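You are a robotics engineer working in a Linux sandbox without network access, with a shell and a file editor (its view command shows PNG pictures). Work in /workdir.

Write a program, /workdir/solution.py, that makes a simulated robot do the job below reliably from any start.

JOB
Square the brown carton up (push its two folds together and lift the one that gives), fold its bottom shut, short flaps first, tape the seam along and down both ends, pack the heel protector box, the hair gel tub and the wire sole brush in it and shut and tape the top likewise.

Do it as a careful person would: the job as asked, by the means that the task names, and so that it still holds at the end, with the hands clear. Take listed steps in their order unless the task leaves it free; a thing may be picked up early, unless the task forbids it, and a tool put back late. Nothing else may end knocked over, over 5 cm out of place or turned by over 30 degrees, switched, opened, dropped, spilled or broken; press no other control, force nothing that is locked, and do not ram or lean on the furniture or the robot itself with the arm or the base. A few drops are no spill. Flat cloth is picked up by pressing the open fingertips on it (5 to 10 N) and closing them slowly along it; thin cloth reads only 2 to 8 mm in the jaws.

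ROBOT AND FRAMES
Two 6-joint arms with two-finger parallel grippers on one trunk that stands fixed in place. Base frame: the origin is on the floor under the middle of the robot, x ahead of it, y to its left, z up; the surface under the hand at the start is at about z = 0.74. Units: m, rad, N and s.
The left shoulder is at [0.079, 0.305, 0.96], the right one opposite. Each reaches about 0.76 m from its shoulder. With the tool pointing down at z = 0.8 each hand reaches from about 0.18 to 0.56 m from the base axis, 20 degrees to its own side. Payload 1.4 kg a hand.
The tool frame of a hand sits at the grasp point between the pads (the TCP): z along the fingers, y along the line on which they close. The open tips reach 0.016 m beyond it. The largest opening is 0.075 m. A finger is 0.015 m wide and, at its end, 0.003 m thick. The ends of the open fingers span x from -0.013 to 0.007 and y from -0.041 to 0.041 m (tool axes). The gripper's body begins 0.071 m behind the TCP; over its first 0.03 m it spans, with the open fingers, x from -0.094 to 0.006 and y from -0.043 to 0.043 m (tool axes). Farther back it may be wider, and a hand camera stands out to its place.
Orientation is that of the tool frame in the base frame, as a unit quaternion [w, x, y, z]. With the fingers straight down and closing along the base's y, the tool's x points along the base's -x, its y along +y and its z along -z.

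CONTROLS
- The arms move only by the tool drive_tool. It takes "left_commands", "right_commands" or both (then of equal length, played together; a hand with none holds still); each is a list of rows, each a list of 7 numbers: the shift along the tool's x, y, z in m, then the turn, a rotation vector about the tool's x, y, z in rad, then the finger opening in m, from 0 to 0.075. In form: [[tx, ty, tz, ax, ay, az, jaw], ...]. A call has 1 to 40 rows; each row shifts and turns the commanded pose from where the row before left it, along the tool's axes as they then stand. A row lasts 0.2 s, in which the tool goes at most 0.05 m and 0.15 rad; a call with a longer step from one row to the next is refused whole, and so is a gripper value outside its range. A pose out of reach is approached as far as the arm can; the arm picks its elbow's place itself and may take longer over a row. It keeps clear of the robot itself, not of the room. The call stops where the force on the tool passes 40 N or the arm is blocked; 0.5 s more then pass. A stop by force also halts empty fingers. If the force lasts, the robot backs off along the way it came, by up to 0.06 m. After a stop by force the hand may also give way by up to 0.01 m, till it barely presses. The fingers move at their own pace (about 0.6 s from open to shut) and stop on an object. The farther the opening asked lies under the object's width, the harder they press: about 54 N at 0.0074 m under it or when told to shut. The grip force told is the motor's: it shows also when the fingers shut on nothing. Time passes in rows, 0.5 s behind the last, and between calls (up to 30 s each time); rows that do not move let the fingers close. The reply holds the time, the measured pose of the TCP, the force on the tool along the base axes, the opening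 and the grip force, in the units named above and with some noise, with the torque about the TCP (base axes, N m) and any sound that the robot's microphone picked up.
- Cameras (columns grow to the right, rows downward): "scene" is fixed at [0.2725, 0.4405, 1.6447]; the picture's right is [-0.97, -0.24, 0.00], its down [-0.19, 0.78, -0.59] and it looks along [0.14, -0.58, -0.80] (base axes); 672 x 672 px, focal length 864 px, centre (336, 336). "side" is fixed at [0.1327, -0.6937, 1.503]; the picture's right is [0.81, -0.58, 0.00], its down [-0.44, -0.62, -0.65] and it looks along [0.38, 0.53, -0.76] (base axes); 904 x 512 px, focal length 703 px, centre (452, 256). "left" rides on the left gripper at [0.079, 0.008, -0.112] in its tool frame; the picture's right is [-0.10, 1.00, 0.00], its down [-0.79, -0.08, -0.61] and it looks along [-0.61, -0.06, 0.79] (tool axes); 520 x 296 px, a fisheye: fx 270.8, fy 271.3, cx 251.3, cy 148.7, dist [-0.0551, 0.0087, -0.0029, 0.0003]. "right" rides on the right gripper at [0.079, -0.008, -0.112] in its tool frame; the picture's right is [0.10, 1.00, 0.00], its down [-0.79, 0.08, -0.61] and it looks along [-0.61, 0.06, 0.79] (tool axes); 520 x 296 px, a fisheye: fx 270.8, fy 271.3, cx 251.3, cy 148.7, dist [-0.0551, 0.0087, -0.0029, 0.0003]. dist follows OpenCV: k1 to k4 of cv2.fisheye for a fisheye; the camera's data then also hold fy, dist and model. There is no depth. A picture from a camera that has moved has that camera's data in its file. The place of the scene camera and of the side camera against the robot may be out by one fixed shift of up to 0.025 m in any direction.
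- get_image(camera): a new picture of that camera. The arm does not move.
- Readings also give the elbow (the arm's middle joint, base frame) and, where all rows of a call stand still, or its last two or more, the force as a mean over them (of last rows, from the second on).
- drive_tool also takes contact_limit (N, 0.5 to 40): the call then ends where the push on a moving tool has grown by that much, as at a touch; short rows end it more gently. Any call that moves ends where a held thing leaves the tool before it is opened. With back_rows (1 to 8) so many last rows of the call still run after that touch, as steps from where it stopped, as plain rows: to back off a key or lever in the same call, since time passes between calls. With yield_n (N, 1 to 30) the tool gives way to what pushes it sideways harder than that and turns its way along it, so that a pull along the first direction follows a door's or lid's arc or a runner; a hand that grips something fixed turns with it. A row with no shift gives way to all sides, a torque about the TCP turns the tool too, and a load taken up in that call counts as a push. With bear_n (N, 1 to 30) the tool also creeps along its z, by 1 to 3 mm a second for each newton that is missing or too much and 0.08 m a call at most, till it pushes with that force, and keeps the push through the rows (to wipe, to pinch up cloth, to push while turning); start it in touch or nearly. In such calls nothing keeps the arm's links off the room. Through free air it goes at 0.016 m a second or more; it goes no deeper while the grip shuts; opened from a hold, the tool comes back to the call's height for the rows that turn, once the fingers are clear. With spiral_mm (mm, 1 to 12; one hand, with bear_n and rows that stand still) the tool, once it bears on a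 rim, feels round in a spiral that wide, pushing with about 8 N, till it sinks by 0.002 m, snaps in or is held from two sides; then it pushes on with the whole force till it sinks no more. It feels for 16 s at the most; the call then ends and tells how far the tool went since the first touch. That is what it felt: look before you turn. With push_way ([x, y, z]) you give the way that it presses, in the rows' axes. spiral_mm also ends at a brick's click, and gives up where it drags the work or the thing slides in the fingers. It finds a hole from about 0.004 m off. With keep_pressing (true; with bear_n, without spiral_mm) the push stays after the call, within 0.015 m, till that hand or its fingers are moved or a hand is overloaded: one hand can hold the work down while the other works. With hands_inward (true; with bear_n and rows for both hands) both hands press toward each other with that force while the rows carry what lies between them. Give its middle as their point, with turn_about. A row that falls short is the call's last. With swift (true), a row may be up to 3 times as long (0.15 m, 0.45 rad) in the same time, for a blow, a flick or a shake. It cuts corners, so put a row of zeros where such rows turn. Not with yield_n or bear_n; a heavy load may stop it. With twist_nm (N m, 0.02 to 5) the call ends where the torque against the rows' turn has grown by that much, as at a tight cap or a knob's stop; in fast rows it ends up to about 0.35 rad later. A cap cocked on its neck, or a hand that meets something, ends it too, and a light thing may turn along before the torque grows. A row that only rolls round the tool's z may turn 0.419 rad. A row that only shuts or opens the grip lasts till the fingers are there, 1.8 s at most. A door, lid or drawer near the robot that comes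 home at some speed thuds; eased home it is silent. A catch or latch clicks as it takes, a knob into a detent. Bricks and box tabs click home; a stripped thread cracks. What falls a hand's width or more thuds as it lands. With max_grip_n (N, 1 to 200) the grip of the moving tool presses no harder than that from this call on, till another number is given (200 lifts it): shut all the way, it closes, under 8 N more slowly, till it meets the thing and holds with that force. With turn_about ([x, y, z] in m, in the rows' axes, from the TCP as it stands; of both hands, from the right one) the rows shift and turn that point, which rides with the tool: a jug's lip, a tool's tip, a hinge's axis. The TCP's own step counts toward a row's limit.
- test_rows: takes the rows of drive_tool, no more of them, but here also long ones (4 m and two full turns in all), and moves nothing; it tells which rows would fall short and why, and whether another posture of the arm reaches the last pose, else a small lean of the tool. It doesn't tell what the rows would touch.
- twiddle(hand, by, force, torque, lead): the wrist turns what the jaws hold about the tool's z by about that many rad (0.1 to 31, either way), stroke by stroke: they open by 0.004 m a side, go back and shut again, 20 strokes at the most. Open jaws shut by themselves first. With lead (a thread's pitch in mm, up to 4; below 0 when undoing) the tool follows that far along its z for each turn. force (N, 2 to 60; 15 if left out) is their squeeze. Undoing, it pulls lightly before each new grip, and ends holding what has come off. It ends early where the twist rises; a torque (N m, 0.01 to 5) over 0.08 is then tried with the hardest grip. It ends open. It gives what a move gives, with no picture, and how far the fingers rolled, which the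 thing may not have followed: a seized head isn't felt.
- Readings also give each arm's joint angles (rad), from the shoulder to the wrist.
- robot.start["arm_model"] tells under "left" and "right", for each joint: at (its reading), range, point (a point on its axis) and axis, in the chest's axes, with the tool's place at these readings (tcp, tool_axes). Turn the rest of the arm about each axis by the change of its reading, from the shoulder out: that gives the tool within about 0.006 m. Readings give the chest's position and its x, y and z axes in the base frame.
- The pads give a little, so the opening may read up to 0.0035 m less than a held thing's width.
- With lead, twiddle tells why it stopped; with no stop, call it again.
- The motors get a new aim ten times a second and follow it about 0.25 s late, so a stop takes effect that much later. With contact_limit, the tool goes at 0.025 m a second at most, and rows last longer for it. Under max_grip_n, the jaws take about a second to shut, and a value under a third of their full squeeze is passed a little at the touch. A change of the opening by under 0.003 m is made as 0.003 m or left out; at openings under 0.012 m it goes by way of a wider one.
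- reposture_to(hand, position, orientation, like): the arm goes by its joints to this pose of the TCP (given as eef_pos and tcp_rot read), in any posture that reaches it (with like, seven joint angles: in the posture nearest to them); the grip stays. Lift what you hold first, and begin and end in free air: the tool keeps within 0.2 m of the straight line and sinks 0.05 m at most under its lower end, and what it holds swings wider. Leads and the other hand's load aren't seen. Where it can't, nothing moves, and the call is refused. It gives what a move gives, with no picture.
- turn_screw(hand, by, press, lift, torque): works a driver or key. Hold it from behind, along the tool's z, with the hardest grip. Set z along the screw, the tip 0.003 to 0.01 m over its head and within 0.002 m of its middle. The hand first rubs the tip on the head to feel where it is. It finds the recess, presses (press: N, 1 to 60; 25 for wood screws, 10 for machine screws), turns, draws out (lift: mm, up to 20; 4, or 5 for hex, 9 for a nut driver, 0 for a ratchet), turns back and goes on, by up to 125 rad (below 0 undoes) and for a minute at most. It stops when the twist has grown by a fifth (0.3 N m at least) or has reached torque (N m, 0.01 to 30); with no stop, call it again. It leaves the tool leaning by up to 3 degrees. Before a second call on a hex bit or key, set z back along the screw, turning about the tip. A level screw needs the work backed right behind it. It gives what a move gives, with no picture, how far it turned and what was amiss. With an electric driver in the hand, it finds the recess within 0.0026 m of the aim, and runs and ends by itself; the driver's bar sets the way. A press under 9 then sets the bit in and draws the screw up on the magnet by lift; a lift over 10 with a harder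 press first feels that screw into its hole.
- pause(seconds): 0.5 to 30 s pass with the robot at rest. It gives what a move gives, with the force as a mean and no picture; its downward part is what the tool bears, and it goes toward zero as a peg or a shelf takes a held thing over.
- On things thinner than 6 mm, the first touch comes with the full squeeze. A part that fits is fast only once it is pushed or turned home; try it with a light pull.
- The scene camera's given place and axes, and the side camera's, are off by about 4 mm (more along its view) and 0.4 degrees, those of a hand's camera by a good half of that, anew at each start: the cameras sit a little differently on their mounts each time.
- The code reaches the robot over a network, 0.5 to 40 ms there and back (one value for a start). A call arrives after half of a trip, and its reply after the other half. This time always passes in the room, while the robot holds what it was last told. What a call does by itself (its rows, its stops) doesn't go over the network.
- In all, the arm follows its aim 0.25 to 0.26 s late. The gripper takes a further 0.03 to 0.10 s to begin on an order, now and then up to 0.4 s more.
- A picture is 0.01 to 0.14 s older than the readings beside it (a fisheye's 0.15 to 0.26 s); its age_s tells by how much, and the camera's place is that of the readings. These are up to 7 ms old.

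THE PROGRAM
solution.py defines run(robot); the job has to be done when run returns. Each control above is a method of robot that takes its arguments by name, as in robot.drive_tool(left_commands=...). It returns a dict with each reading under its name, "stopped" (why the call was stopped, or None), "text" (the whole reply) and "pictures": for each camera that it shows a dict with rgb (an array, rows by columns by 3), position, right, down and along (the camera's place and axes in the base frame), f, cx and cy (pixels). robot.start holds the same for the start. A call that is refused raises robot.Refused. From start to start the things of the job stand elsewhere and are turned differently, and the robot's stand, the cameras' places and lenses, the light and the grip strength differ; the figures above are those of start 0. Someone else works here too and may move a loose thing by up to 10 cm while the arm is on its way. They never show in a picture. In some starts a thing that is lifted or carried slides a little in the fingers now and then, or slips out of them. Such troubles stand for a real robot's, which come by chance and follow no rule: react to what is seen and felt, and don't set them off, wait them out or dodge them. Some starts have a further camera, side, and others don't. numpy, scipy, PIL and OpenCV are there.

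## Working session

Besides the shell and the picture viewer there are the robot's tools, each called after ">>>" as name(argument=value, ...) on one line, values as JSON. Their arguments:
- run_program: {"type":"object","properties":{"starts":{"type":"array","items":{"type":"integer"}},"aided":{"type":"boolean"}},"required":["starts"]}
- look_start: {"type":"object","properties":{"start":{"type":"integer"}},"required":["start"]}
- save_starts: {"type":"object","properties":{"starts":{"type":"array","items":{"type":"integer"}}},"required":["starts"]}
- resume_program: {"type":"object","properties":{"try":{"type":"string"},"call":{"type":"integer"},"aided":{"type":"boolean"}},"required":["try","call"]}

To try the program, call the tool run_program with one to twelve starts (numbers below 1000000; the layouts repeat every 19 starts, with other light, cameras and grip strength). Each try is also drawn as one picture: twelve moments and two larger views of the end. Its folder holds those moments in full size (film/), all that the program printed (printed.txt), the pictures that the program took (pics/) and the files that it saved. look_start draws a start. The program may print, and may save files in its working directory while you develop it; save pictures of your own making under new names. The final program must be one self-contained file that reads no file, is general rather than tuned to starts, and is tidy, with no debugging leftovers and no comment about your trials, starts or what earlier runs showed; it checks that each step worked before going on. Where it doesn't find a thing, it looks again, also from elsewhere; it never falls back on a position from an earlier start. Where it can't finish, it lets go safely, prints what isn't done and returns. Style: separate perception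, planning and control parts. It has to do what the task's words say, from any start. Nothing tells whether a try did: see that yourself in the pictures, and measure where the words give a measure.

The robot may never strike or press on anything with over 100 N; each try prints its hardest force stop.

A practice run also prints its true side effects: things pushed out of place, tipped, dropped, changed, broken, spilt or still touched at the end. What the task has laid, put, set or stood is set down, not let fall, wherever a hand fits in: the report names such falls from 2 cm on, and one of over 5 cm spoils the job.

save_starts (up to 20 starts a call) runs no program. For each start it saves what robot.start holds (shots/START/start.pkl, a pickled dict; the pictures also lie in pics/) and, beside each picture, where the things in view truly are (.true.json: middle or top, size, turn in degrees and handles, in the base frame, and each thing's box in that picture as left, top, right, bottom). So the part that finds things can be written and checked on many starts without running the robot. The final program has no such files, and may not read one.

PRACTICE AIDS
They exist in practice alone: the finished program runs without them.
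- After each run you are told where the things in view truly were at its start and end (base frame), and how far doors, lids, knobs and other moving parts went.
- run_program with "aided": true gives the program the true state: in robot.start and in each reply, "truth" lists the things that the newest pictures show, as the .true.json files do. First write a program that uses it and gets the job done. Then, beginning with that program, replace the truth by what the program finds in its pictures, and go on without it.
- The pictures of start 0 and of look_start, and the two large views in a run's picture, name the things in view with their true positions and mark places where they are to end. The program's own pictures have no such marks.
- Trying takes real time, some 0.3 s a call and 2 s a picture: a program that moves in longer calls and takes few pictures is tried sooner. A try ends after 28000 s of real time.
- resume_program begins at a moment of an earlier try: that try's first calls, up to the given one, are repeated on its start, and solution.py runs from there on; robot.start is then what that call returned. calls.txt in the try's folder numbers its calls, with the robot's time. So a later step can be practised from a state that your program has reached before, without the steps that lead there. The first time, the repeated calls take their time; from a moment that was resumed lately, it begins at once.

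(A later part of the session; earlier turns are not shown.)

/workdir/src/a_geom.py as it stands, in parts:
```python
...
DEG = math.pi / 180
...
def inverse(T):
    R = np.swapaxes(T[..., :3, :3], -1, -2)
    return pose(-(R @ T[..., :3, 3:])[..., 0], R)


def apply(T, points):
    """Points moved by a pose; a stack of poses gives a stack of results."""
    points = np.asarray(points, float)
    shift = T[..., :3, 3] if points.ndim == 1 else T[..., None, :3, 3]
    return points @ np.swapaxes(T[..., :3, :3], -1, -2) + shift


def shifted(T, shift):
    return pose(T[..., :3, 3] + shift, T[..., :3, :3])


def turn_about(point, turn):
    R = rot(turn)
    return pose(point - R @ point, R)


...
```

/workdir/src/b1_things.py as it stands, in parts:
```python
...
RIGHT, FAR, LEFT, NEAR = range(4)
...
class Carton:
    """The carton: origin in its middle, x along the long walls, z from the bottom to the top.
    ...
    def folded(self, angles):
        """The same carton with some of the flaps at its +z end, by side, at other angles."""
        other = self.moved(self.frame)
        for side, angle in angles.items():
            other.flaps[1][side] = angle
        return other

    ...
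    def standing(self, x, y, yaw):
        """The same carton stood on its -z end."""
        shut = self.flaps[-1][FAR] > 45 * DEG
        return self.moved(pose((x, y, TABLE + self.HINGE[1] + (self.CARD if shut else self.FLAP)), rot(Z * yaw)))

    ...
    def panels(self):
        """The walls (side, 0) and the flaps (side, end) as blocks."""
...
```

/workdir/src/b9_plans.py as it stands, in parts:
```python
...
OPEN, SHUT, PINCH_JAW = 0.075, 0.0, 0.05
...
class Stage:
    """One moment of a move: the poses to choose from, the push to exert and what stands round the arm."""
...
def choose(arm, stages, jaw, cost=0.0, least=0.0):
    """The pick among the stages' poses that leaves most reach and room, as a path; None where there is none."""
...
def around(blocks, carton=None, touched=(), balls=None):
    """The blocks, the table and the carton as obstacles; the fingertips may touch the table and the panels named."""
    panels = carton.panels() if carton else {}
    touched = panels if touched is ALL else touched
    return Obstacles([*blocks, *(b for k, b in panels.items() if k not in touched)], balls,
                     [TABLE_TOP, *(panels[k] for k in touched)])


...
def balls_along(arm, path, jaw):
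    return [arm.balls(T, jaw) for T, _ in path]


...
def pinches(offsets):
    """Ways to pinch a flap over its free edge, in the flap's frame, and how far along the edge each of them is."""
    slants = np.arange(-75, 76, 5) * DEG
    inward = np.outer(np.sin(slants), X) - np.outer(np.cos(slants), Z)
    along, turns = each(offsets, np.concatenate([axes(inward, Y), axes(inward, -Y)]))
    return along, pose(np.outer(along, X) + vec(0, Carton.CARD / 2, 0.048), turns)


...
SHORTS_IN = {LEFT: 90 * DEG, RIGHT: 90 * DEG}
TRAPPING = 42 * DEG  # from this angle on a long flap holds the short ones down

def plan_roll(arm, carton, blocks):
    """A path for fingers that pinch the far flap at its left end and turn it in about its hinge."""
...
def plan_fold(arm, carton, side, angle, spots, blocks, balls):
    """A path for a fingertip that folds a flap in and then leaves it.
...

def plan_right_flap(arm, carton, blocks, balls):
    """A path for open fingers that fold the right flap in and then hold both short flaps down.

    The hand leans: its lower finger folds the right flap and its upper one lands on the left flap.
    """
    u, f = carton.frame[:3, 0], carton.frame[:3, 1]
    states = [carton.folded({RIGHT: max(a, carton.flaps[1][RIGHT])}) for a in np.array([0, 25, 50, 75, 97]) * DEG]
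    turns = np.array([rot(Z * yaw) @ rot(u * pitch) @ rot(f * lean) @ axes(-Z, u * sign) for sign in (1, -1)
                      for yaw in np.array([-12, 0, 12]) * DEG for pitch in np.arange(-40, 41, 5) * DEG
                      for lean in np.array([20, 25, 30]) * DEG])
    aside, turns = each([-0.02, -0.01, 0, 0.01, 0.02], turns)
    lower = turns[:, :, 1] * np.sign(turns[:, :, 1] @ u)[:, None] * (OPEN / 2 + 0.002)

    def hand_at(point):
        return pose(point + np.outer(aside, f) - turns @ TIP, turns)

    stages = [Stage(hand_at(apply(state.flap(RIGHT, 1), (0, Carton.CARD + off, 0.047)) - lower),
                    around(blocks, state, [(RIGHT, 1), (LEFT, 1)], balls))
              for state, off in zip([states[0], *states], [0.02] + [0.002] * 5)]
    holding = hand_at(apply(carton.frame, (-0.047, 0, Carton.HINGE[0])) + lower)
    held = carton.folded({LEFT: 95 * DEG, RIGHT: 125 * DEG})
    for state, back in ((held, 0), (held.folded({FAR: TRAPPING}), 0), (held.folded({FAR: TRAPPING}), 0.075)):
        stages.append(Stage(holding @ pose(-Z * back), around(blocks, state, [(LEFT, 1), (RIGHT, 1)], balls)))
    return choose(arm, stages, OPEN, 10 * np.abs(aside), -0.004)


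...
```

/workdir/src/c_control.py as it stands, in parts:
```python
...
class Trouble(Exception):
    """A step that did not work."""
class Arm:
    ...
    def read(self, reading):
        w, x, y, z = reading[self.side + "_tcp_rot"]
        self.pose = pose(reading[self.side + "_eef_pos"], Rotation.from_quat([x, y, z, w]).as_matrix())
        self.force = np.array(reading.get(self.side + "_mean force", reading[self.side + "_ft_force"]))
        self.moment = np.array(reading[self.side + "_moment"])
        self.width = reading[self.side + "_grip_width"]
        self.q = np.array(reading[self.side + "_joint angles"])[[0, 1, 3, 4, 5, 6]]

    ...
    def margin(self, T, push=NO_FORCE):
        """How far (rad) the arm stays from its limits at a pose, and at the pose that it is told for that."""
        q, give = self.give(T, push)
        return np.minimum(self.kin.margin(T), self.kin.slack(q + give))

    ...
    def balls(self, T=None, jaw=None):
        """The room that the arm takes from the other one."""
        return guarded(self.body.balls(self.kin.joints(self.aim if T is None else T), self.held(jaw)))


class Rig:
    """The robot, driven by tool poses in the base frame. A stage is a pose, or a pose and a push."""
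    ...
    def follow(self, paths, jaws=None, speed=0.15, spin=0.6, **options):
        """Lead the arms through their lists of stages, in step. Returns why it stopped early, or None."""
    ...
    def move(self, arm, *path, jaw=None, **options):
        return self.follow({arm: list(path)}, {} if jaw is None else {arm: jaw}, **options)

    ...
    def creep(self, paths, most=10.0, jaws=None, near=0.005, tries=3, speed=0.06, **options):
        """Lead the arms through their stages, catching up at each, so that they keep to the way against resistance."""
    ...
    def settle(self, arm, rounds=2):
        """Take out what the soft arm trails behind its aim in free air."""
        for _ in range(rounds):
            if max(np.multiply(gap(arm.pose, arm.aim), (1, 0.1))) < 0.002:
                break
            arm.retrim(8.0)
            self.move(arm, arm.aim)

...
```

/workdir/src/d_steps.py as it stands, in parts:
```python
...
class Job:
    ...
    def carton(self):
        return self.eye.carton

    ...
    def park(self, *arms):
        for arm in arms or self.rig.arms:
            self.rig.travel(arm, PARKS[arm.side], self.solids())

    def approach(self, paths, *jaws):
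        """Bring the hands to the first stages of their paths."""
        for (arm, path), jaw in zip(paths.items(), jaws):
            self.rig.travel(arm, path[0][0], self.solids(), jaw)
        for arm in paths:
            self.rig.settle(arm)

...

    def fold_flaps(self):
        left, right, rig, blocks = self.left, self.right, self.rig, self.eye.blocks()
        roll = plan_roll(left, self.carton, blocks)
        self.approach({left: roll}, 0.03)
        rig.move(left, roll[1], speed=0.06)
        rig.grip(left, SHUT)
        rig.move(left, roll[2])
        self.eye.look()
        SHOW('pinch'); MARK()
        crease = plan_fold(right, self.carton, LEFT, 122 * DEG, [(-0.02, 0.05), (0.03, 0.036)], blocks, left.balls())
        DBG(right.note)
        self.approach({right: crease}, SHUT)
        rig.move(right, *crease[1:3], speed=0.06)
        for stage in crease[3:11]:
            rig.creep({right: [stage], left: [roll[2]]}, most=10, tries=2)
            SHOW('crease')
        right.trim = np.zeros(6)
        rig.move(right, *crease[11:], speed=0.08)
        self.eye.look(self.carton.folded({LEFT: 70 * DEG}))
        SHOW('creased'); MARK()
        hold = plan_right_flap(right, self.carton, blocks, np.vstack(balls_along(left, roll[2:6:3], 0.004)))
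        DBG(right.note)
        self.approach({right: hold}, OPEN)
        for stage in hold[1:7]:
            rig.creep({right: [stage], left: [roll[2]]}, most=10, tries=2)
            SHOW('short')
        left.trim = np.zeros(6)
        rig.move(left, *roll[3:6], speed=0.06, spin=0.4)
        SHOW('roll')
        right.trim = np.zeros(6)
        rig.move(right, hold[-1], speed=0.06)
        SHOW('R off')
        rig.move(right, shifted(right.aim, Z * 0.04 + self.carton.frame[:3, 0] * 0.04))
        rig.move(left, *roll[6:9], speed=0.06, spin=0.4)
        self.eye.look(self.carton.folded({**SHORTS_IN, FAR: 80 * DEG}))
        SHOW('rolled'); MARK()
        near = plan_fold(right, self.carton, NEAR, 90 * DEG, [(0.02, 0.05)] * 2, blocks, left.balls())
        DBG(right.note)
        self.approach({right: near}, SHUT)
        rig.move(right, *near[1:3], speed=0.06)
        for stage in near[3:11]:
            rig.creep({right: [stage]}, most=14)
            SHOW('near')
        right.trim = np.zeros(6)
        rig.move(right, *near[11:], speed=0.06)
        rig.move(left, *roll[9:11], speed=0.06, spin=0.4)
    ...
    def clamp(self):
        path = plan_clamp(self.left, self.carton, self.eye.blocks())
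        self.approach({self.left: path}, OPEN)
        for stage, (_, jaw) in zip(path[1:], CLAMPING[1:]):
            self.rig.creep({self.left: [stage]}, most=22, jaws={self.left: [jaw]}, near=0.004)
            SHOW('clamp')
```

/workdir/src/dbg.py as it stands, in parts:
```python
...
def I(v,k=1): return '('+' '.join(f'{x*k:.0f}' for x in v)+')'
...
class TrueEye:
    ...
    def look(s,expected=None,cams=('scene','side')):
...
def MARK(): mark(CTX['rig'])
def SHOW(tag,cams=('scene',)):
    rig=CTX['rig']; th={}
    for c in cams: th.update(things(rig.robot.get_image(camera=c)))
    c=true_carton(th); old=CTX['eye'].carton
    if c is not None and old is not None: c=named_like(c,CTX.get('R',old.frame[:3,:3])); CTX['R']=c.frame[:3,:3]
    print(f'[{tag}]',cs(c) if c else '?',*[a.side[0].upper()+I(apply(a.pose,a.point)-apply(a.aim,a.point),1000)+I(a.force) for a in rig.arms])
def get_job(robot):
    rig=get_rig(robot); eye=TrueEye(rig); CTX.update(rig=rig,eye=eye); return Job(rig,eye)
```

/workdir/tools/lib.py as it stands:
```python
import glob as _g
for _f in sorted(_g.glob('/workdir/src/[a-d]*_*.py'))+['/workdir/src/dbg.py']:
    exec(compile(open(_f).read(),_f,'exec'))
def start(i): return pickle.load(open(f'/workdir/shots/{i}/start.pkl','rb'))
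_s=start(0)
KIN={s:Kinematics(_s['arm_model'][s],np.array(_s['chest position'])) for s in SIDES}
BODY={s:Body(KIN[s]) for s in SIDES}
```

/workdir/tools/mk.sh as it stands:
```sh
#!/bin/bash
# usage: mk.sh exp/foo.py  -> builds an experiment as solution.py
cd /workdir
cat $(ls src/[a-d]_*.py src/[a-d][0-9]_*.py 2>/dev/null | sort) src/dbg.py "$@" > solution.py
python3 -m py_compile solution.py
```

>>> resume_program(try="050_start0", call=97, aided=true)

```text
start 0: the program ran to its end; ended at 167 s after 108 calls; force stops 0; side effects: carton left bottom is still touched; picture: runs/052_start0/film.png
truly, at the start (base frame, m): brown carton middle [0.43, -0.27, 0.742], turned -58.0 degrees; heel protector box middle [0.326, 0.103, 0.764], turned -165.0 degrees; brown carton inside top [0.394, -0.292, 0.808], turned -58.0 degrees; hair gel tub middle [0.406, 0.044, 0.766], turned -168.0 degrees; wire sole brush middle [0.383, -0.042, 0.761], turned -171.0 degrees; brown carton front bottom flap middle [0.361, -0.312, 0.742], turned to 0.0 degrees (shut 90.0, open 0.0); brown carton left bottom flap middle [0.346, -0.28, 0.748], turned to 0.0 degrees (shut 90.0, open 0.0); brown carton back bottom flap middle [0.429, -0.423, 0.75], turned to 0.0 degrees (shut 90.0, open 0.0); brown carton left wall middle [0.412, -0.24, 0.748], turned to 2.0 degrees (shut 90.0, open 0.0); brown carton back wall middle [0.498, -0.381, 0.75], turned to 178.0 degrees (shut 90.0, open 0.0); brown carton left top flap middle [0.478, -0.199, 0.748], turned to 0.0 degrees (shut 90.0, open 0.0); brown carton front top flap middle [0.499, -0.227, 0.742], turned to 0.0 degrees (shut 90.0, open 0.0); brown carton back top flap middle [0.567, -0.338, 0.75], turned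 to 0.0 degrees (shut 90.0, open 0.0); red tape gun middle [0.46, -0.673, 0.769], turned 5.0 degrees; goods board middle [0.366, 0.038, 0.744], turned -168.0 degrees; carton leaflet middle [0.785, -0.317, 0.873], turned -107.0 degrees
truly, at the end (base frame, m): brown carton middle [0.396, -0.275, 0.854], turned -47.0 degrees; heel protector box middle [0.326, 0.103, 0.764], turned -165.0 degrees; brown carton inside top [0.445, -0.229, 0.896], turned -47.0 degrees; hair gel tub middle [0.406, 0.044, 0.766], turned -168.0 degrees; wire sole brush middle [0.379, -0.013, 0.761], turned -175.0 degrees; brown carton left bottom flap middle [0.383, -0.163, 0.931], turned to 1.3 degrees (shut 90.0, open 0.0); brown carton front bottom flap middle [0.396, -0.274, 0.935], turned to 0.6 degrees (shut 90.0, open 0.0); brown carton left wall middle [0.382, -0.162, 0.854], turned to 80.9 degrees (shut 90.0, open 0.0); brown carton back bottom flap middle [0.506, -0.2, 0.935], turned to 1.0 degrees (shut 90.0, open 0.0); brown carton back wall middle [0.507, -0.2, 0.854], turned to 99.1 degrees (shut 90.0, open 0.0); brown carton right bottom flap middle [0.52, -0.312, 0.931], turned to 1.4 degrees (shut 90.0, open 0.0); brown carton left top flap middle [0.383, -0.163, 0.776], turned to 1.1 degrees (shut 90.0, open 0.0); brown carton right wall middle [0.52, -0.312, 0.854], turned to 80.9 degrees (shut 90.0, open 0.0); brown carton front top flap middle [0.396, -0.275, 0.773], turned to 0.1 degrees (shut 90.0, open 0.0); brown carton back top flap middle [0.506, -0.201, 0.773], turned to 1.3 degrees (shut 90.0, open 0.0); brown carton right top flap middle [0.52, -0.312, 0.777], turned to -0.0 degrees (shut 90.0, open 0.0)
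truly, parts that move: brown carton front bottom flap turns from 90 (shut) to 0 (open) degrees: 0 at the start, 0 to 1.3 on the way, 0.6 at the end; brown carton left bottom flap turns from 90 (shut) to 0 (open) degrees: 0 at the start, -1.5 to 5.6 on the way, 1.3 at the end; brown carton back bottom flap turns from 90 (shut) to 0 (open) degrees: 0 at the start, 0 to 1 on the way, 1 at the end; brown carton left wall turns from 90 (shut) to 0 (open) degrees: 2 at the start, 2 to 85.8 on the way, 80.9 at the end; brown carton back wall turns from 90 (shut) to 0 (open) degrees: 178 at the start, 94.2 to 178 on the way, 99.1 at the end; brown carton left top flap turns from 90 (shut) to 0 (open) degrees: 0 at the start, 0 to 1.2 on the way, 1.1 at the end; brown carton front top flap turns from 90 (shut) to 0 (open) degrees: 0 at the start, -2.1 to 1.6 on the way, 0.1 at the end; brown carton back top flap turns from 90 (shut) to 0 (open) degrees: 0 at the start, -0.2 to 3 on the way, 1.3 at the end
 R(2 -2 1)(5 -2 1)
[short] c(444 -296 854) yaw-55 z(0 0 100) sk8 +(2 1 1 0) -(-0 0 1 1) L(0 0 -36)(0 0 -0) R(2 -1 3)(4 -3 1)
[short] c(439 -285 854) yaw-54 z(0 0 100) sk9 +(2 1 1 0) -(-0 0 1 1) L(0 -0 -35)(3 -3 -2) R(2 -1 2)(3 -2 0)
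[short] c(435 -279 854) yaw-54 z(0 0 100) sk9 +(2 1 1 0) -(-0 0 1 1) L(0 0 -36)(0 -1 -0) R(-2 -0 4)(4 -2 2)
[short] c(438 -277 854) yaw-54 z(-0 -0 100) sk8 +(8 1 1 0) -(-0 3 1 -2) L(-1 -0 -36)(-1 3 0) R(21 -10 24)(0 -3 15)
[roll] c(438 -277 854) yaw-54 z(0 0 100) sk8 +(8 1 1 0) -(-0 3 1 -2) L(-12 16 -57)(0 -1 2) R(21 -10 24)(0 -4 16)
[R off] c(404 -273 854) yaw-61 z(0 0 100) sk4 +(2 1 1 0) -(-0 -0 1 2) L(-12 16 -57)(1 0 1) R(-0 2 -3)(2 -1 0)
[rolled] c(404 -273 854) yaw-61 z(0 -0 100) sk4 +(2 1 1 0) -(0 -0 1 2) L(-6 12 -54)(-1 1 0) R(-1 1 0)(-1 1 -1)
MARK  t 131.5 call 157
(0.66, 0.0328, 0.036)
[near] c(407 -271 854) yaw-59 z(0 -0 100) sk6 +(2 1 1 0) -(0 -0 1 2) L(-6 12 -54)(-0 0 1) R(-3 1 -2)(-2 -1 -2)
[near] c(418 -266 854) yaw-55 z(1 0 100) sk8 +(2 1 1 0) -(0 0 1 1) L(-6 12 -54)(-0 2 1) R(-1 0 -0)(-0 0 -0)
[near] c(427 -261 854) yaw-54 z(0 -0 100) sk8 +(2 1 1 0) -(0 0 1 1) L(-6 12 -54)(-0 1 1) R(0 -0 0)(-2 -1 1)
[near] c(436 -256 854) yaw-52 z(0 -0 100) sk8 +(2 1 1 0) -(0 0 1 1) L(-6 12 -54)(-2 1 1) R(1 1 2)(-0 -2 2)
[near] c(441 -253 854) yaw-51 z(0 0 100) sk9 +(2 1 1 1) -(-0 1 1 1) L(-6 12 -54)(-1 1 1) R(1 -1 1)(-2 -1 3)
[near] c(444 -250 854) yaw-51 z(0 0 100) sk9 +(2 1 1 1) -(-0 1 1 0) L(-6 12 -54)(-0 1 0) R(0 0 1)(0 -1 1)
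[near] c(448 -248 854) yaw-50 z(0 0 100) sk9 +(1 1 1 1) -(-0 2 1 0) L(-6 12 -54)(1 1 1) R(0 0 0)(0 -2 1)
[near] c(450 -247 854) yaw-50 z(0 0 100) sk9 +(1 1 1 1) -(-0 2 1 -0) L(-6 12 -54)(-1 1 2) R(-0 1 -1)(-5 -0 -2)
[let go] c(453 -250 854) yaw-51 z(0 0 100) sk9 +(1 1 2 1) -(-0 0 1 -0) L(-1 -0 -5)(2 -5 -4) R(-0 1 -3)(1 1 -2)
MARK  t 149.3 call 183
[clamp] c(453 -249 854) yaw-51 z(0 0 100) sk9 +(1 1 0 1) -(-0 1 1 -0) L(-0 -1 -3)(1 -2 1) R(-0 2 1)(-0 2 -2)
[clamp] c(452 -248 854) yaw-51 z(0 0 100) sk9 +(1 1 -1 1) -(-0 1 1 -0) L(0 -1 4)(2 -4 2) R(-0 2 1)(-1 2 -1)
[clamp] c(452 -238 854) yaw-47 z(0 0 100) sk9 +(1 1 -1 1) -(-0 1 1 0) L(-1 2 0)(-2 2 -0) R(-0 2 1)(0 2 -1)
[clamp] c(451 -238 854) yaw-47 z(0 0 100) sk9 +(1 1 -2 1) -(-0 1 1 0) L(1 -1 4)(3 -5 4) R(-0 2 1)(-2 2 -1)
[clamp] c(451 -237 854) yaw-47 z(-0 0 100) sk9 +(1 1 1 1) -(-0 1 1 0) L(2 -3 9)(4 -7 6) R(-0 2 1)(-1 2 -0)
[clamp] c(451 -237 854) yaw-47 z(0 0 100) sk9 +(1 1 1 1) -(-0 1 1 0) L(3 -5 11)(-3 2 8) R(0 2 1)(-1 2 -1)
MARK  t 167.2 call 205
```

```bash
cd /workdir; head -16 runs/052_start0/printed.txt | cut -c1-200
```

```text
resume at [88.      0.4269 -0.1425  0.9872  0.2397 -0.5483  0.9977] nearest 0.0015620499351813898
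[pinch] c(419 -258 854) yaw-61 z(0 -0 100) sk10 +(-0 1 1 0) -(0 0 1 1) L(-13 18 -58)(2 -2 0) R(-0 2 -2)(-1 -0 -1)
MARK  t 95.6 call 108
(0.58, 0.0114, 0.0119)
[crease] c(427 -272 854) yaw-61 z(0 -0 100) sk9 +(-0 1 2 0) -(0 0 1 1) L(-0 2 -36)(-1 1 1) R(0 1 -0)(-2 1 0)
[crease] c(435 -285 854) yaw-60 z(0 -0 100) sk7 +(-0 1 3 0) -(0 0 1 1) L(1 1 -35)(-0 -1 2) R(-0 -1 1)(-1 1 1)
[crease] c(442 -293 854) yaw-59 z(0 -0 100) sk6 +(-0 1 3 0) -(0 0 1 1) L(-1 0 -37)(-2 2 1) R(1 1 3)(2 3 4)
[crease] c(448 -307 854) yaw-58 z(0 -0 100) sk5 +(-0 1 3 0) -(0 0 1 1) L(0 0 -35)(1 -2 -3) R(1 -0 -1)(-1 0 1)
[crease] c(452 -313 854) yaw-58 z(0 -0 100) sk5 +(-0 1 3 0) -(0 0 1 1) L(-0 -0 -36)(-1 1 1) R(-0 0 1)(-1 1 1)
[crease] c(456 -319 854) yaw-58 z(0 -0 100) sk5 +(-0 1 4 0) -(0 0 1 1) L(0 -0 -36)(0 1 1) R(0 -0 2)(-0 0 1)
[crease] c(461 -324 854) yaw-58 z(0 -0 100) sk5 +(-0 1 4 0) -(0 0 1 1) L(-0 -1 -34)(1 0 -0) R(0 -1 -1)(1 1 4)
[crease] c(462 -325 854) yaw-58 z(0 -0 100) sk5 +(-0 1 6 0) -(0 0 1 1) L(1 -0 -34)(2 -2 0) R(0 -0 1)(-3 -1 2)
[creased] c(463 -328 854) yaw-58 z(0 -0 100) sk6 +(-0 1 1 0) -(0 0 1 1) L(0 -1 -34)(0 -0 -0) R(-1 0 -3)(-3 -1 -2)
MARK  t 112.0 call 133
(0.3, 0.0013, 0.0013)
[short] c(462 -326 854) yaw-57 z(0 0 100) sk6 +(0 1 1 0) -(-0 0 1 1) L(-1 -0 -36)(1 0 -1) R(-0 -1 -3)(6 -4 2)
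```

```bash
cd /workdir; python3 - <<'E'
s=open('src/b9_plans.py').read()
s=s.replace('''def plan_right_flap(''','''def plan_far_hold(arm, carton, blocks, balls):
    """A path for fingers that pinch the far flap from above and press the carton on the table."""
    along, pinch = pinches([-0.08, -0.07, -0.06, -0.04, 0.04, 0.06, 0.07, 0.08])
    space = around(blocks + [panel for key, panel in carton.panels().items() if key != (FAR, 1)], balls=balls)
    flap = carton.flap(FAR, 1)
    grip = flap @ shifted(pinch, -Z * 0.004)
    above = turn_about(apply(flap, Z * Carton.FLAP), carton.frame[:3, 0] * 14 * DEG) @ shifted(grip, Z * 0.05)
    return choose(arm, [Stage(above, space), Stage(grip, space), Stage(grip, space, -Z * 7)], 0.03, 0.5 * np.abs(pinch[:, 0, 2]))


def plan_right_flap(''')
open('src/b9_plans.py','w').write(s)
E
cat > tmp/t.py <<'E'
exec(open('/workdir/tools/lib.py').read())
import time
class Rb: start=start(15)
rig=Rig(Rb); L,R=rig.arms
def show(a,p,c):
    T=c.frame[:3,:3].T@p[1][0][:3,:3]; return f"z{I(T[:,2],100)} x{I(T[:,0],100)} at{I(apply(inverse(c.frame),p[1][0][:3,3]),1000)}"
for x,y,yaw in ((0.40,-0.22,-56),(0.40,-0.16,-56),(0.42,-0.2,-70),(0.38,-0.24,-50),(0.42,-0.24,-56),(0.42,-0.2,-50)):
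    c=Carton(np.eye(4),6*DEG).standing(x,y,yaw*DEG); t=time.time()
    p=plan_fold(L,c,LEFT,122*DEG,[(0.018,0.052),(0.018,0.044)],[],None); print(x,y,yaw,'crease',p and (L.note,show(L,p,c)))
    q=plan_far_hold(R,c,[],np.vstack(balls_along(L,p,0)[::2])); print('   hold',q and (R.note,show(R,q,c),[round(float(R.margin(*s)),2) for s in q]))
E
python3 tmp/t.py
```

```text
0.4 -0.22 -56 crease ((1.08, 0.0198, 0.0198), 'z(80 9 -59) x(-57 -15 -81) at(-135 18 103)')
   hold ((0.18, 0.02, 0.0316), 'z(26 -0 -97) x(97 0 26) at(77 66 92)', [0.18, 0.19, 0.19])
0.4 -0.16 -56 crease ((0.89, 0.0198, 0.0198), 'z(80 9 -59) x(-57 -15 -81) at(-135 18 103)')
   hold ((0.25, 0.021, 0.0316), 'z(26 -0 -97) x(97 0 26) at(77 66 92)', [0.32, 0.26, 0.25])
0.42 -0.2 -70 crease ((0.98, 0.0196, 0.0208), 'z(69 15 -71) x(-70 -11 -71) at(-134 18 105)')
   hold ((0.09, 0.025, 0.0251), 'z(0 0 -100) x(100 0 0) at(77 66 92)', [0.33, 0.1, 0.09])
0.38 -0.24 -50 crease ((1.12, 0.021, 0.021), 'z(79 18 -59) x(-54 -25 -80) at(-135 17 103)')
   hold ((0.26, 0.0176, 0.0254), 'z(17 -0 -98) x(-98 0 -17) at(67 66 92)', [0.4, 0.26, 0.26])
0.42 -0.24 -56 crease ((1.1, 0.0198, 0.0198), 'z(80 9 -59) x(-57 -15 -81) at(-135 18 103)')
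   hold ((0.08, 0.0231, 0.0251), 'z(9 0 -100) x(100 0 9) at(67 66 92)', [0.08, 0.11, 0.11])
0.42 -0.2 -50 crease ((1.08, 0.021, 0.021), 'z(79 18 -59) x(-54 -25 -80) at(-135 17 103)')
   hold ((0.08, 0.0224, 0.0251), 'z(9 -0 -100) x(100 -0 9) at(67 66 92)', [0.08, 0.11, 0.11])
```

```bash
cd /workdir; python3 - <<'E'
s=open('src/d_steps.py').read()
old=s[s.index("    def fold_flaps"):s.index("        hold = plan_right_flap")]
new='''    def fold_flaps(self):
        left, right, rig, blocks = self.left, self.right, self.rig, self.eye.blocks()
        crease = plan_fold(left, self.carton, LEFT, 122 * DEG, [(0.018, 0.052), (0.018, 0.044)], blocks, None)
        hold = plan_far_hold(right, self.carton, blocks, np.vstack(balls_along(left, crease, SHUT)[::2]))
        self.approach({left: crease, right: hold}, SHUT, 0.03)
        rig.move(right, hold[1], speed=0.06)
        rig.settle(right)
        rig.grip(right, SHUT)
        rig.move(right, hold[2])
        SHOW('held')
        rig.move(left, *crease[1:3], speed=0.06)
        for stage in crease[3:11]:
            rig.creep({left: [stage], right: hold[2:]}, most=10, tries=2)
            SHOW('crease')
        left.trim = right.trim = np.zeros(6)
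        rig.follow({left: crease[11:], right: hold[1:2]}, speed=0.08)
        rig.grip(right, 0.03)
        rig.move(right, hold[0], speed=0.08)
        self.eye.look(self.carton.folded({LEFT: 70 * DEG}))
        SHOW('creased'); MARK()
        if self.carton.flaps[1][LEFT] < 0.9: raise Trouble('crease')
        roll = plan_roll(left, self.carton, blocks)
        self.approach({left: roll}, 0.03)
        rig.move(left, roll[1], speed=0.06)
        rig.grip(left, SHUT)
        rig.move(left, roll[2])
        self.eye.look()
        SHOW('pinch'); MARK()
'''
s=s.replace(old,new)
s=s.replace("        SHOW('rolled'); MARK()\n","        SHOW('rolled'); MARK()\n        if self.carton.flaps[1][FAR] < 0.9: raise Trouble('roll')\n")
open('src/d_steps.py','w').write(s)
E
cat > exp/j2.py <<'E'
def run(robot):
    j=get_job(robot); c=j.eye.look()
    try: j.fold_flaps(); j.park(j.right); j.clamp(); MARK()
    except Trouble as e: print('TROUBLE',e)
E
tools/mk.sh exp/j2.py
```

```text
(no output)
```

>>> resume_program(try="050_start0", call=97, aided=true)

```text
start 0: the program ran to its end; ended at 116 s after 41 calls; force stops 0; side effects: none; picture: runs/053_start0/film.png
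truly, at the start (base frame, m): brown carton middle [0.43, -0.27, 0.742], turned -58.0 degrees; heel protector box middle [0.326, 0.103, 0.764], turned -165.0 degrees; brown carton inside top [0.394, -0.292, 0.808], turned -58.0 degrees; hair gel tub middle [0.406, 0.044, 0.766], turned -168.0 degrees; wire sole brush middle [0.383, -0.042, 0.761], turned -171.0 degrees; brown carton front bottom flap middle [0.361, -0.312, 0.742], turned to 0.0 degrees (shut 90.0, open 0.0); brown carton left bottom flap middle [0.346, -0.28, 0.748], turned to 0.0 degrees (shut 90.0, open 0.0); brown carton back bottom flap middle [0.429, -0.423, 0.75], turned to 0.0 degrees (shut 90.0, open 0.0); brown carton left wall middle [0.412, -0.24, 0.748], turned to 2.0 degrees (shut 90.0, open 0.0); brown carton back wall middle [0.498, -0.381, 0.75], turned to 178.0 degrees (shut 90.0, open 0.0); brown carton left top flap middle [0.478, -0.199, 0.748], turned to 0.0 degrees (shut 90.0, open 0.0); brown carton front top flap middle [0.499, -0.227, 0.742], turned to 0.0 degrees (shut 90.0, open 0.0); brown carton back top flap middle [0.567, -0.338, 0.75], turned to 0.0 degrees (shut 90.0, open 0.0); red tape gun middle [0.46, -0.673, 0.769], turned 5.0 degrees; goods board middle [0.366, 0.038, 0.744], turned -168.0 degrees; carton leaflet middle [0.785, -0.317, 0.873], turned -107.0 degrees
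truly, at the end (base frame, m): brown carton middle [0.388, -0.308, 0.854], turned -50.0 degrees; heel protector box middle [0.326, 0.103, 0.764], turned -165.0 degrees; brown carton inside top [0.439, -0.265, 0.896], turned -50.0 degrees; hair gel tub middle [0.406, 0.044, 0.766], turned -168.0 degrees; wire sole brush middle [0.379, -0.013, 0.761], turned -175.0 degrees; brown carton left bottom flap middle [0.373, -0.186, 0.931], turned to 1.4 degrees (shut 90.0, open 0.0); brown carton back bottom flap middle [0.488, -0.22, 0.935], turned to 0.5 degrees (shut 90.0, open 0.0); brown carton left wall middle [0.373, -0.186, 0.854], turned to 91.2 degrees (shut 90.0, open 0.0); brown carton right bottom flap middle [0.504, -0.342, 0.931], turned to -0.1 degrees (shut 90.0, open 0.0); brown carton front bottom flap middle [0.388, -0.308, 0.935], turned to 0.0 degrees (shut 90.0, open 0.0); brown carton back wall middle [0.488, -0.22, 0.854], turned to 88.8 degrees (shut 90.0, open 0.0); brown carton right wall middle [0.504, -0.342, 0.854], turned to 91.2 degrees (shut 90.0, open 0.0); brown carton left top flap middle [0.373, -0.186, 0.777], turned to 1.2 degrees (shut 90.0, open 0.0); brown carton back top flap middle [0.488, -0.22, 0.773], turned to 0.9 degrees (shut 90.0, open 0.0); brown carton front top flap middle [0.388, -0.308, 0.773], turned to -0.4 degrees (shut 90.0, open 0.0); brown carton right top flap middle [0.504, -0.342, 0.777], turned to -0.0 degrees (shut 90.0, open 0.0)
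truly, parts that move: brown carton front bottom flap turns from 90 (shut) to 0 (open) degrees: 0 at the start, 0 to 0 on the way, 0 at the end; brown carton left bottom flap turns from 90 (shut) to 0 (open) degrees: 0 at the start, 0 to 7.4 on the way, 1.4 at the end; brown carton back bottom flap turns from 90 (shut) to 0 (open) degrees: 0 at the start, -1.3 to 1 on the way, 0.5 at the end; brown carton left wall turns from 90 (shut) to 0 (open) degrees: 2 at the start, 2 to 134.8 on the way, 91.2 at the end; brown carton back wall turns from 90 (shut) to 0 (open) degrees: 178 at the start, 45.2 to 178 on the way, 88.8 at the end; brown carton left top flap turns from 90 (shut) to 0 (open) degrees: 0 at the start, 0 to 1.2 on the way, 1.2 at the end; brown carton front top flap turns from 90 (shut) to 0 (open) degrees: 0 at the start, -0.7 to 1.5 on the way, -0.4 at the end; brown carton back top flap turns from 90 (shut) to 0 (open) degrees: 0 at the start, 0 to 1.3 on the way, 0.9 at the end
resume at [88.      0.4269 -0.1425  0.9872  0.2397 -0.5483  0.9977] nearest 0.0015620499351813898
[held] c(402 -228 854) yaw-55 z(0 0 100) sk9 +(-0 0 0 0) -(-0 0 1 2) L(-0 -0 -1)(-0 -0 -0) R(0 -0 -3)(4 -0 8)
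[crease] c(404 -232 854) yaw-55 z(0 0 100) sk5 +(-0 0 6 0) -(-0 0 1 2) L(-1 3 -1)(-1 1 0) R(0 -0 -3)(1 0 7)
[crease] c(417 -248 854) yaw-55 z(0 0 100) sk-13 +(-0 0 7 0) -(-0 -0 1 1) L(-1 1 -2)(-3 3 -0) R(0 0 -3)(2 -0 7)
[crease] c(424 -253 854) yaw-55 z(0 0 100) sk-21 +(-0 -0 7 0) -(-0 0 1 1) L(-5 -2 -1)(-2 2 -0) R(0 0 -3)(4 -1 7)
[crease] c(428 -256 854) yaw-55 z(0 0 100) sk-26 +(-0 -1 7 0) -(-0 0 1 0) L(-6 0 -5)(-7 6 0) R(0 0 -3)(5 -1 8)
[crease] c(444 -262 854) yaw-56 z(0 0 100) sk-41 +(-0 -0 4 0) -(-0 1 1 -1) L(6 -6 9)(-2 -1 1) R(0 -1 -3)(-1 -2 6)
[crease] c(448 -262 854) yaw-56 z(0 0 100) sk-44 +(-0 -0 3 0) -(-0 1 1 -1) L(7 0 4)(-5 7 -0) R(1 -0 -3)(-0 -2 6)
[crease] c(445 -262 854) yaw-56 z(0 0 100) sk-41 +(-0 -0 2 0) -(-0 1 1 -1) L(4 1 3)(-3 3 1) R(1 -0 -3)(0 -2 6)
[crease] c(447 -262 854) yaw-56 z(0 0 100) sk-43 +(-0 0 2 0) -(-0 1 1 -1) L(6 -4 13)(-1 1 5) R(0 -1 -3)(-0 -2 6)
[creased] c(438 -264 854) yaw-50 z(0 0 100) sk-1 +(-0 0 1 0) -(-0 1 1 -0) L(-6 2 -10)(-0 1 -1) R(-0 2 -2)(-3 0 -0)
MARK  t 116.3 call 138
TROUBLE crease
```

```bash
cd /workdir
python3 - <<'E'
s=open('src/b9_plans.py').read()
old=s[s.index("def plan_far_hold"):s.index("def plan_right_flap(")]
new='''def plan_brace(arm, carton, blocks, balls):
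    """A path for fingers that pinch the right flap and turn it part way in, where it keeps the sleeve square."""
    _, pinch = pinches([-0.04, -0.03, -0.02, 0, 0.02, 0.03, 0.04])
    square = Carton(carton.frame, 0.0, carton.flaps)
    first = carton.flaps[1][RIGHT]
    moments = [(carton, first, 0.05, 0), (carton, first, 0, 0), (square, first, 0, 3),
               *((square, a, 0, 5) for a in np.linspace(first, max(first, BRACING), 4)[1:]), (square, first, 0, 0), (square, first, 0.05, 0)]
    stages = []
    for i, (state, angle, back, push) in enumerate(moments):
        solid = [panel for key, panel in state.panels().items() if key != (RIGHT, 1)]
        stages.append(Stage(state.flap(RIGHT, 1, angle) @ shifted(pinch, Z * back),
                            around(blocks + solid, balls=balls if i == 5 else None), -Z * push))
    return choose(arm, stages, 0.02, 0.5 * np.abs(pinch[:, 0, 2]))


'''
s=s.replace(old,new).replace("TRAPPING = 42","BRACING = 40 * DEG  # from this angle on a short flap keeps the sleeve square\nTRAPPING = 42")
open('src/b9_plans.py','w').write(s)
s=open('src/d_steps.py').read()
old=s[s.index("        hold = plan_far_hold"):s.index("        self.eye.look(self.carton.folded({LEFT: 70")]
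new='''        brace = plan_brace(right, self.carton, blocks, np.vstack(balls_along(left, crease, SHUT)[::2]))
        self.approach({right: brace}, 0.03)
        rig.move(right, brace[1], speed=0.06)
        rig.settle(right)
        rig.grip(right, SHUT)
        SHOW('held')
        rig.move(right, *brace[2:6], speed=0.06, spin=0.4)
        self.eye.look(self.carton.folded({RIGHT: BRACING}))
        SHOW('braced'); MARK()
        crease = plan_fold(left, self.carton, LEFT, 122 * DEG, [(0, 0.052), (0, 0.044)], blocks, right.balls())
        self.approach({left: crease}, SHUT)
        rig.move(left, *crease[1:3], speed=0.06)
        for stage in crease[3:11]:
            rig.creep({left: [stage], right: brace[5:6]}, most=10, tries=2)
            SHOW('crease')
        left.trim = right.trim = np.zeros(6)
        rig.move(left, *crease[11:], speed=0.08)
        rig.move(right, brace[6], speed=0.08, spin=0.5)
        rig.grip(right, 0.03)
        rig.move(right, brace[7], speed=0.08)
'''
s=s.replace(old,new).replace("[(0.018, 0.052), (0.018, 0.044)]","[(0, 0.052), (0, 0.044)]").replace("folded({LEFT: 70 * DEG})","folded({LEFT: 70 * DEG, RIGHT: 5 * DEG})")
open('src/d_steps.py','w').write(s)
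E
cat > tmp/t.py <<'E'
exec(open('/workdir/tools/lib.py').read())
import time
class Rb: start=start(15)
rig=Rig(Rb); L,R=rig.arms
def show(a,p,c):
    T=c.frame[:3,:3].T@p[1][0][:3,:3]; return f"z{I(T[:,2],100)} x{I(T[:,0],100)} at{I(apply(inverse(c.frame),p[1][0][:3,3]),1000)}"
for x,y,yaw in ((0.40,-0.22,-56),(0.40,-0.16,-56),(0.42,-0.2,-70),(0.38,-0.24,-50),(0.42,-0.24,-56),(0.42,-0.2,-50)):
    c=Carton(np.eye(4),8*DEG).standing(x,y,yaw*DEG); t=time.time()
    p=plan_fold(L,c,LEFT,122*DEG,[(0.0,0.052),(0.0,0.044)],[],None); print(x,y,yaw,'crease',p and (L.note,show(L,p,c)))
    q=plan_brace(R,c,[],np.vstack(balls_along(L,p,0)[::2])); print('   hold',q and (R.note,show(R,q,c)))
E
python3 tmp/t.py
```

```text
0.4 -0.22 -56 crease ((1.07, 0.0214, 0.0214), 'z(80 -9 -59) x(-59 3 -81) at(-136 4 103)')
   hold ((0.5, 0.0086, 0.0087), 'z(11 81 -57) x(-8 -57 -82) at(106 29 92)')
0.4 -0.16 -56 crease ((0.9, 0.0214, 0.0214), 'z(80 -9 -59) x(-59 3 -81) at(-136 4 103)')
   hold ((0.49, 0.0087, 0.0087), 'z(12 86 -50) x(-7 -50 -87) at(106 29 92)')
0.42 -0.2 -70 crease ((0.96, 0.0194, 0.0196), 'z(71 -2 -71) x(-70 -18 -69) at(-136 3 106)')
   hold ((0.45, 0.0045, 0.0045), 'z(13 90 -42) x(-6 -42 -91) at(106 29 92)')
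0.38 -0.24 -50 crease ((0.95, 0.0204, 0.0204), 'z(70 -9 -71) x(-69 13 -71) at(-136 5 105)')
   hold ((0.34, 0.0045, 0.0045), 'z(13 90 -42) x(-6 -42 -91) at(106 29 92)')
0.42 -0.24 -56 crease ((1.11, 0.0214, 0.0214), 'z(80 -9 -59) x(-59 3 -81) at(-136 4 103)')
   hold ((0.56, 0.01, 0.01), 'z(11 81 -57) x(-8 -57 -82) at(106 29 92)')
0.42 -0.2 -50 crease ((1.04, 0.0204, 0.0204), 'z(70 -9 -71) x(-69 13 -71) at(-136 5 105)')
   hold ((0.49, 0.0045, 0.0045), 'z(13 90 -42) x(-6 -42 -91) at(106 29 92)')
```

```bash
cd /workdir; tools/mk.sh exp/j2.py
```

```text
(no output)
```

>>> resume_program(try="050_start0", call=97, aided=true)

```text
start 0: the program ran to its end; ended at 155 s after 85 calls; force stops 0; side effects: carton back bottom is still touched; picture: runs/054_start0/film.png
truly, at the start (base frame, m): brown carton middle [0.43, -0.27, 0.742], turned -58.0 degrees; heel protector box middle [0.326, 0.103, 0.764], turned -165.0 degrees; brown carton inside top [0.394, -0.292, 0.808], turned -58.0 degrees; hair gel tub middle [0.406, 0.044, 0.766], turned -168.0 degrees; wire sole brush middle [0.383, -0.042, 0.761], turned -171.0 degrees; brown carton front bottom flap middle [0.361, -0.312, 0.742], turned to 0.0 degrees (shut 90.0, open 0.0); brown carton left bottom flap middle [0.346, -0.28, 0.748], turned to 0.0 degrees (shut 90.0, open 0.0); brown carton back bottom flap middle [0.429, -0.423, 0.75], turned to 0.0 degrees (shut 90.0, open 0.0); brown carton left wall middle [0.412, -0.24, 0.748], turned to 2.0 degrees (shut 90.0, open 0.0); brown carton back wall middle [0.498, -0.381, 0.75], turned to 178.0 degrees (shut 90.0, open 0.0); brown carton left top flap middle [0.478, -0.199, 0.748], turned to 0.0 degrees (shut 90.0, open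 0.0); brown carton front top flap middle [0.499, -0.227, 0.742], turned to 0.0 degrees (shut 90.0, open 0.0); brown carton back top flap middle [0.567, -0.338, 0.75], turned to 0.0 degrees (shut 90.0, open 0.0); red tape gun middle [0.46, -0.673, 0.769], turned 5.0 degrees; goods board middle [0.366, 0.038, 0.744], turned -168.0 degrees; carton leaflet middle [0.785, -0.317, 0.873], turned -107.0 degrees
truly, at the end (base frame, m): brown carton middle [0.449, -0.214, 0.823], turned -38.0 degrees; heel protector box middle [0.326, 0.103, 0.764], turned -165.0 degrees; brown carton inside top [0.43, -0.221, 0.9], turned -38.0 degrees; hair gel tub middle [0.406, 0.044, 0.766], turned -168.0 degrees; wire sole brush middle [0.379, -0.013, 0.761], turned -175.0 degrees; brown carton back bottom flap middle [0.421, -0.23, 0.978], turned to -3.5 degrees (shut 90.0, open 0.0); brown carton left bottom flap middle [0.365, -0.193, 0.895], turned to 60.4 degrees (shut 90.0, open 0.0); brown carton right bottom flap middle [0.485, -0.303, 0.925], turned to 17.6 degrees (shut 90.0, open 0.0); brown carton left wall middle [0.38, -0.131, 0.873], turned to 86.0 degrees (shut 90.0, open 0.0); brown carton back wall middle [0.47, -0.173, 0.949], turned to 94.0 degrees (shut 90.0, open 0.0); brown carton front bottom flap middle [0.399, -0.272, 0.85], turned to -1.3 degrees (shut 90.0, open 0.0); brown carton right wall middle [0.539, -0.255, 0.9], turned to 86.0 degrees (shut 90.0, open 0.0); brown carton left top flap middle [0.426, -0.076, 0.846], turned to -0.6 degrees (shut 90.0, open 0.0); brown carton back top flap middle [0.52, -0.114, 0.922], turned to -0.8 degrees (shut 90.0, open 0.0); brown carton right top flap middle [0.587, -0.199, 0.873], turned to -0.0 degrees (shut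 90.0, open 0.0); brown carton front top flap middle [0.498, -0.155, 0.796], turned to -0.2 degrees (shut 90.0, open 0.0)
truly, parts that move: brown carton front bottom flap turns from 90 (shut) to 0 (open) degrees: 0 at the start, -7.3 to 0 on the way, -1.3 at the end; brown carton left bottom flap turns from 90 (shut) to 0 (open) degrees: 0 at the start, 0 to 114.2 on the way, 60.4 at the end; brown carton back bottom flap turns from 90 (shut) to 0 (open) degrees: 0 at the start, -3.5 to 4.6 on the way, -3.5 at the end; brown carton left wall turns from 90 (shut) to 0 (open) degrees: 2 at the start, 2 to 90.8 on the way, 86 at the end; brown carton back wall turns from 90 (shut) to 0 (open) degrees: 178 at the start, 89.2 to 178 on the way, 94 at the end; brown carton left top flap turns from 90 (shut) to 0 (open) degrees: 0 at the start, -0.6 to 1.2 on the way, -0.6 at the end; brown carton front top flap turns from 90 (shut) to 0 (open) degrees: 0 at the start, -12.8 to 7.3 on the way, -0.2 at the end; brown carton back top flap turns from 90 (shut) to 0 (open) degrees: 0 at the start, -2.1 to 12.8 on the way, -0.8 at the end
)
[braced] c(401 -228 854) yaw-53 z(0 0 100) sk2 +(39 1 0 0) -(-0 0 1 1) L(3 -4 1)(2 -2 0) R(1 -0 0)(2 -0 5)
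MARK  t 99.7 call 110
[crease] c(400 -228 854) yaw-53 z(0 0 100) sk3 +(40 1 12 0) -(-0 0 1 1) L(-2 1 -1)(0 -2 2) R(1 0 -0)(2 -2 4)
[crease] c(392 -236 854) yaw-47 z(1 0 100) sk8 +(40 -3 25 -0) -(-0 -1 1 1) L(-2 2 -0)(-7 8 1) R(1 -0 -0)(2 -1 2)
[crease] c(392 -237 854) yaw-47 z(1 1 100) sk8 +(40 -3 39 -3) -(-0 -2 1 1) L(-2 2 2)(-7 7 4) R(1 -1 -0)(7 -2 2)
[crease] c(393 -244 855) yaw-49 z(1 1 100) sk8 +(41 -3 50 -5) -(-0 -2 1 1) L(0 -2 6)(-7 10 5) R(1 -10 -0)(6 -6 2)
[crease] c(395 -245 854) yaw-49 z(1 1 100) sk6 +(42 -2 63 -7) -(-0 -0 1 1) L(1 -2 9)(-7 10 8) R(0 -9 -1)(4 -10 0)
[crease] c(394 -228 854) yaw-47 z(0 0 100) sk2 +(40 -2 98 -1) -(-0 2 1 -1) L(5 -4 -5)(-0 2 3) R(-3 10 -0)(-0 -2 7)
[crease] c(394 -228 854) yaw-47 z(-0 -0 100) sk2 +(40 -2 107 -1) -(-0 2 1 -1) L(2 -1 0)(1 -2 3) R(-2 8 -0)(-1 -1 11)
[crease] c(394 -228 854) yaw-47 z(-0 -0 100) sk3 +(39 -2 114 -1) -(-0 2 1 -2) L(2 -2 5)(2 -1 5) R(-1 5 -0)(-2 1 10)
[creased] c(408 -235 854) yaw-54 z(0 0 100) sk4 +(13 -1 61 -1) -(-0 1 1 -1) L(-1 0 -8)(0 -1 -1) R(-1 0 -4)(-0 0 -2)
MARK  t 124.2 call 144
[pinch] c(412 -234 854) yaw-52 z(0 0 100) sk4 +(13 1 61 -1) -(-0 1 1 -1) L(1 1 -0)(0 0 6) R(-0 -0 -3)(0 -0 -2)
MARK  t 131.6 call 154
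(0.31, -0.0007, 0.0014)
[short] c(412 -234 854) yaw-52 z(0 0 100) sk4 +(14 1 61 -1) -(-0 1 1 -1) L(1 1 -0)(-0 1 6) R(0 -0 -2)(3 -1 1)
[short] c(412 -234 854) yaw-52 z(0 0 100) sk4 +(21 1 61 -1) -(-0 1 1 -1) L(1 0 -0)(0 -0 6) R(3 -2 0)(-3 -2 -1)
[short] c(412 -233 854) yaw-52 z(0 0 100) sk5 +(33 1 61 -2) -(-0 1 1 -1) L(1 0 -0)(-1 1 6) R(8 -7 5)(3 -5 5)
[short] c(416 -230 854) yaw-51 z(0 0 100) sk5 +(36 -0 61 -4) -(-0 4 1 -4) L(4 3 -0)(1 2 6) R(17 -9 17)(1 -9 15)
[short] c(419 -228 854) yaw-51 z(0 0 100) sk5 +(37 -0 61 -4) -(-0 7 1 -5) L(5 5 -0)(4 2 6) R(30 -9 20)(3 -13 17)
[short] c(423 -223 853) yaw-50 z(0 0 100) sk5 +(38 -0 61 -4) -(-0 12 1 -10) L(7 8 -1)(-0 10 8) R(40 -27 33)(1 -16 22)
[roll] c(418 -225 853) yaw-43 z(-0 -0 100) sk1 +(38 3 61 -2) -(-0 13 1 -13) L(16 27 10)(-6 17 12) R(41 -24 32)(2 -16 21)
[R off] c(392 -257 858) yaw-49 z(-5 -4 100) sk-1 +(38 5 61 -2) -(-0 -1 1 7) L(-5 -5 20)(-4 9 11) R(24 -22 -2)(2 -3 -1)
  <stopped in row 11 (left hand): the arm was blocked; the commanded pose is now the measured one>[rolled] c(459 -198 891) yaw-38 z(-61 -70 37) sk4 +(18 -3 60 -1) -(-0 -1 -1 -0) L(0 0 0)(1 1 -0) R(6 -0 1)(1 -0 1)
MARK  t 154.8 call 182
TROUBLE roll
```

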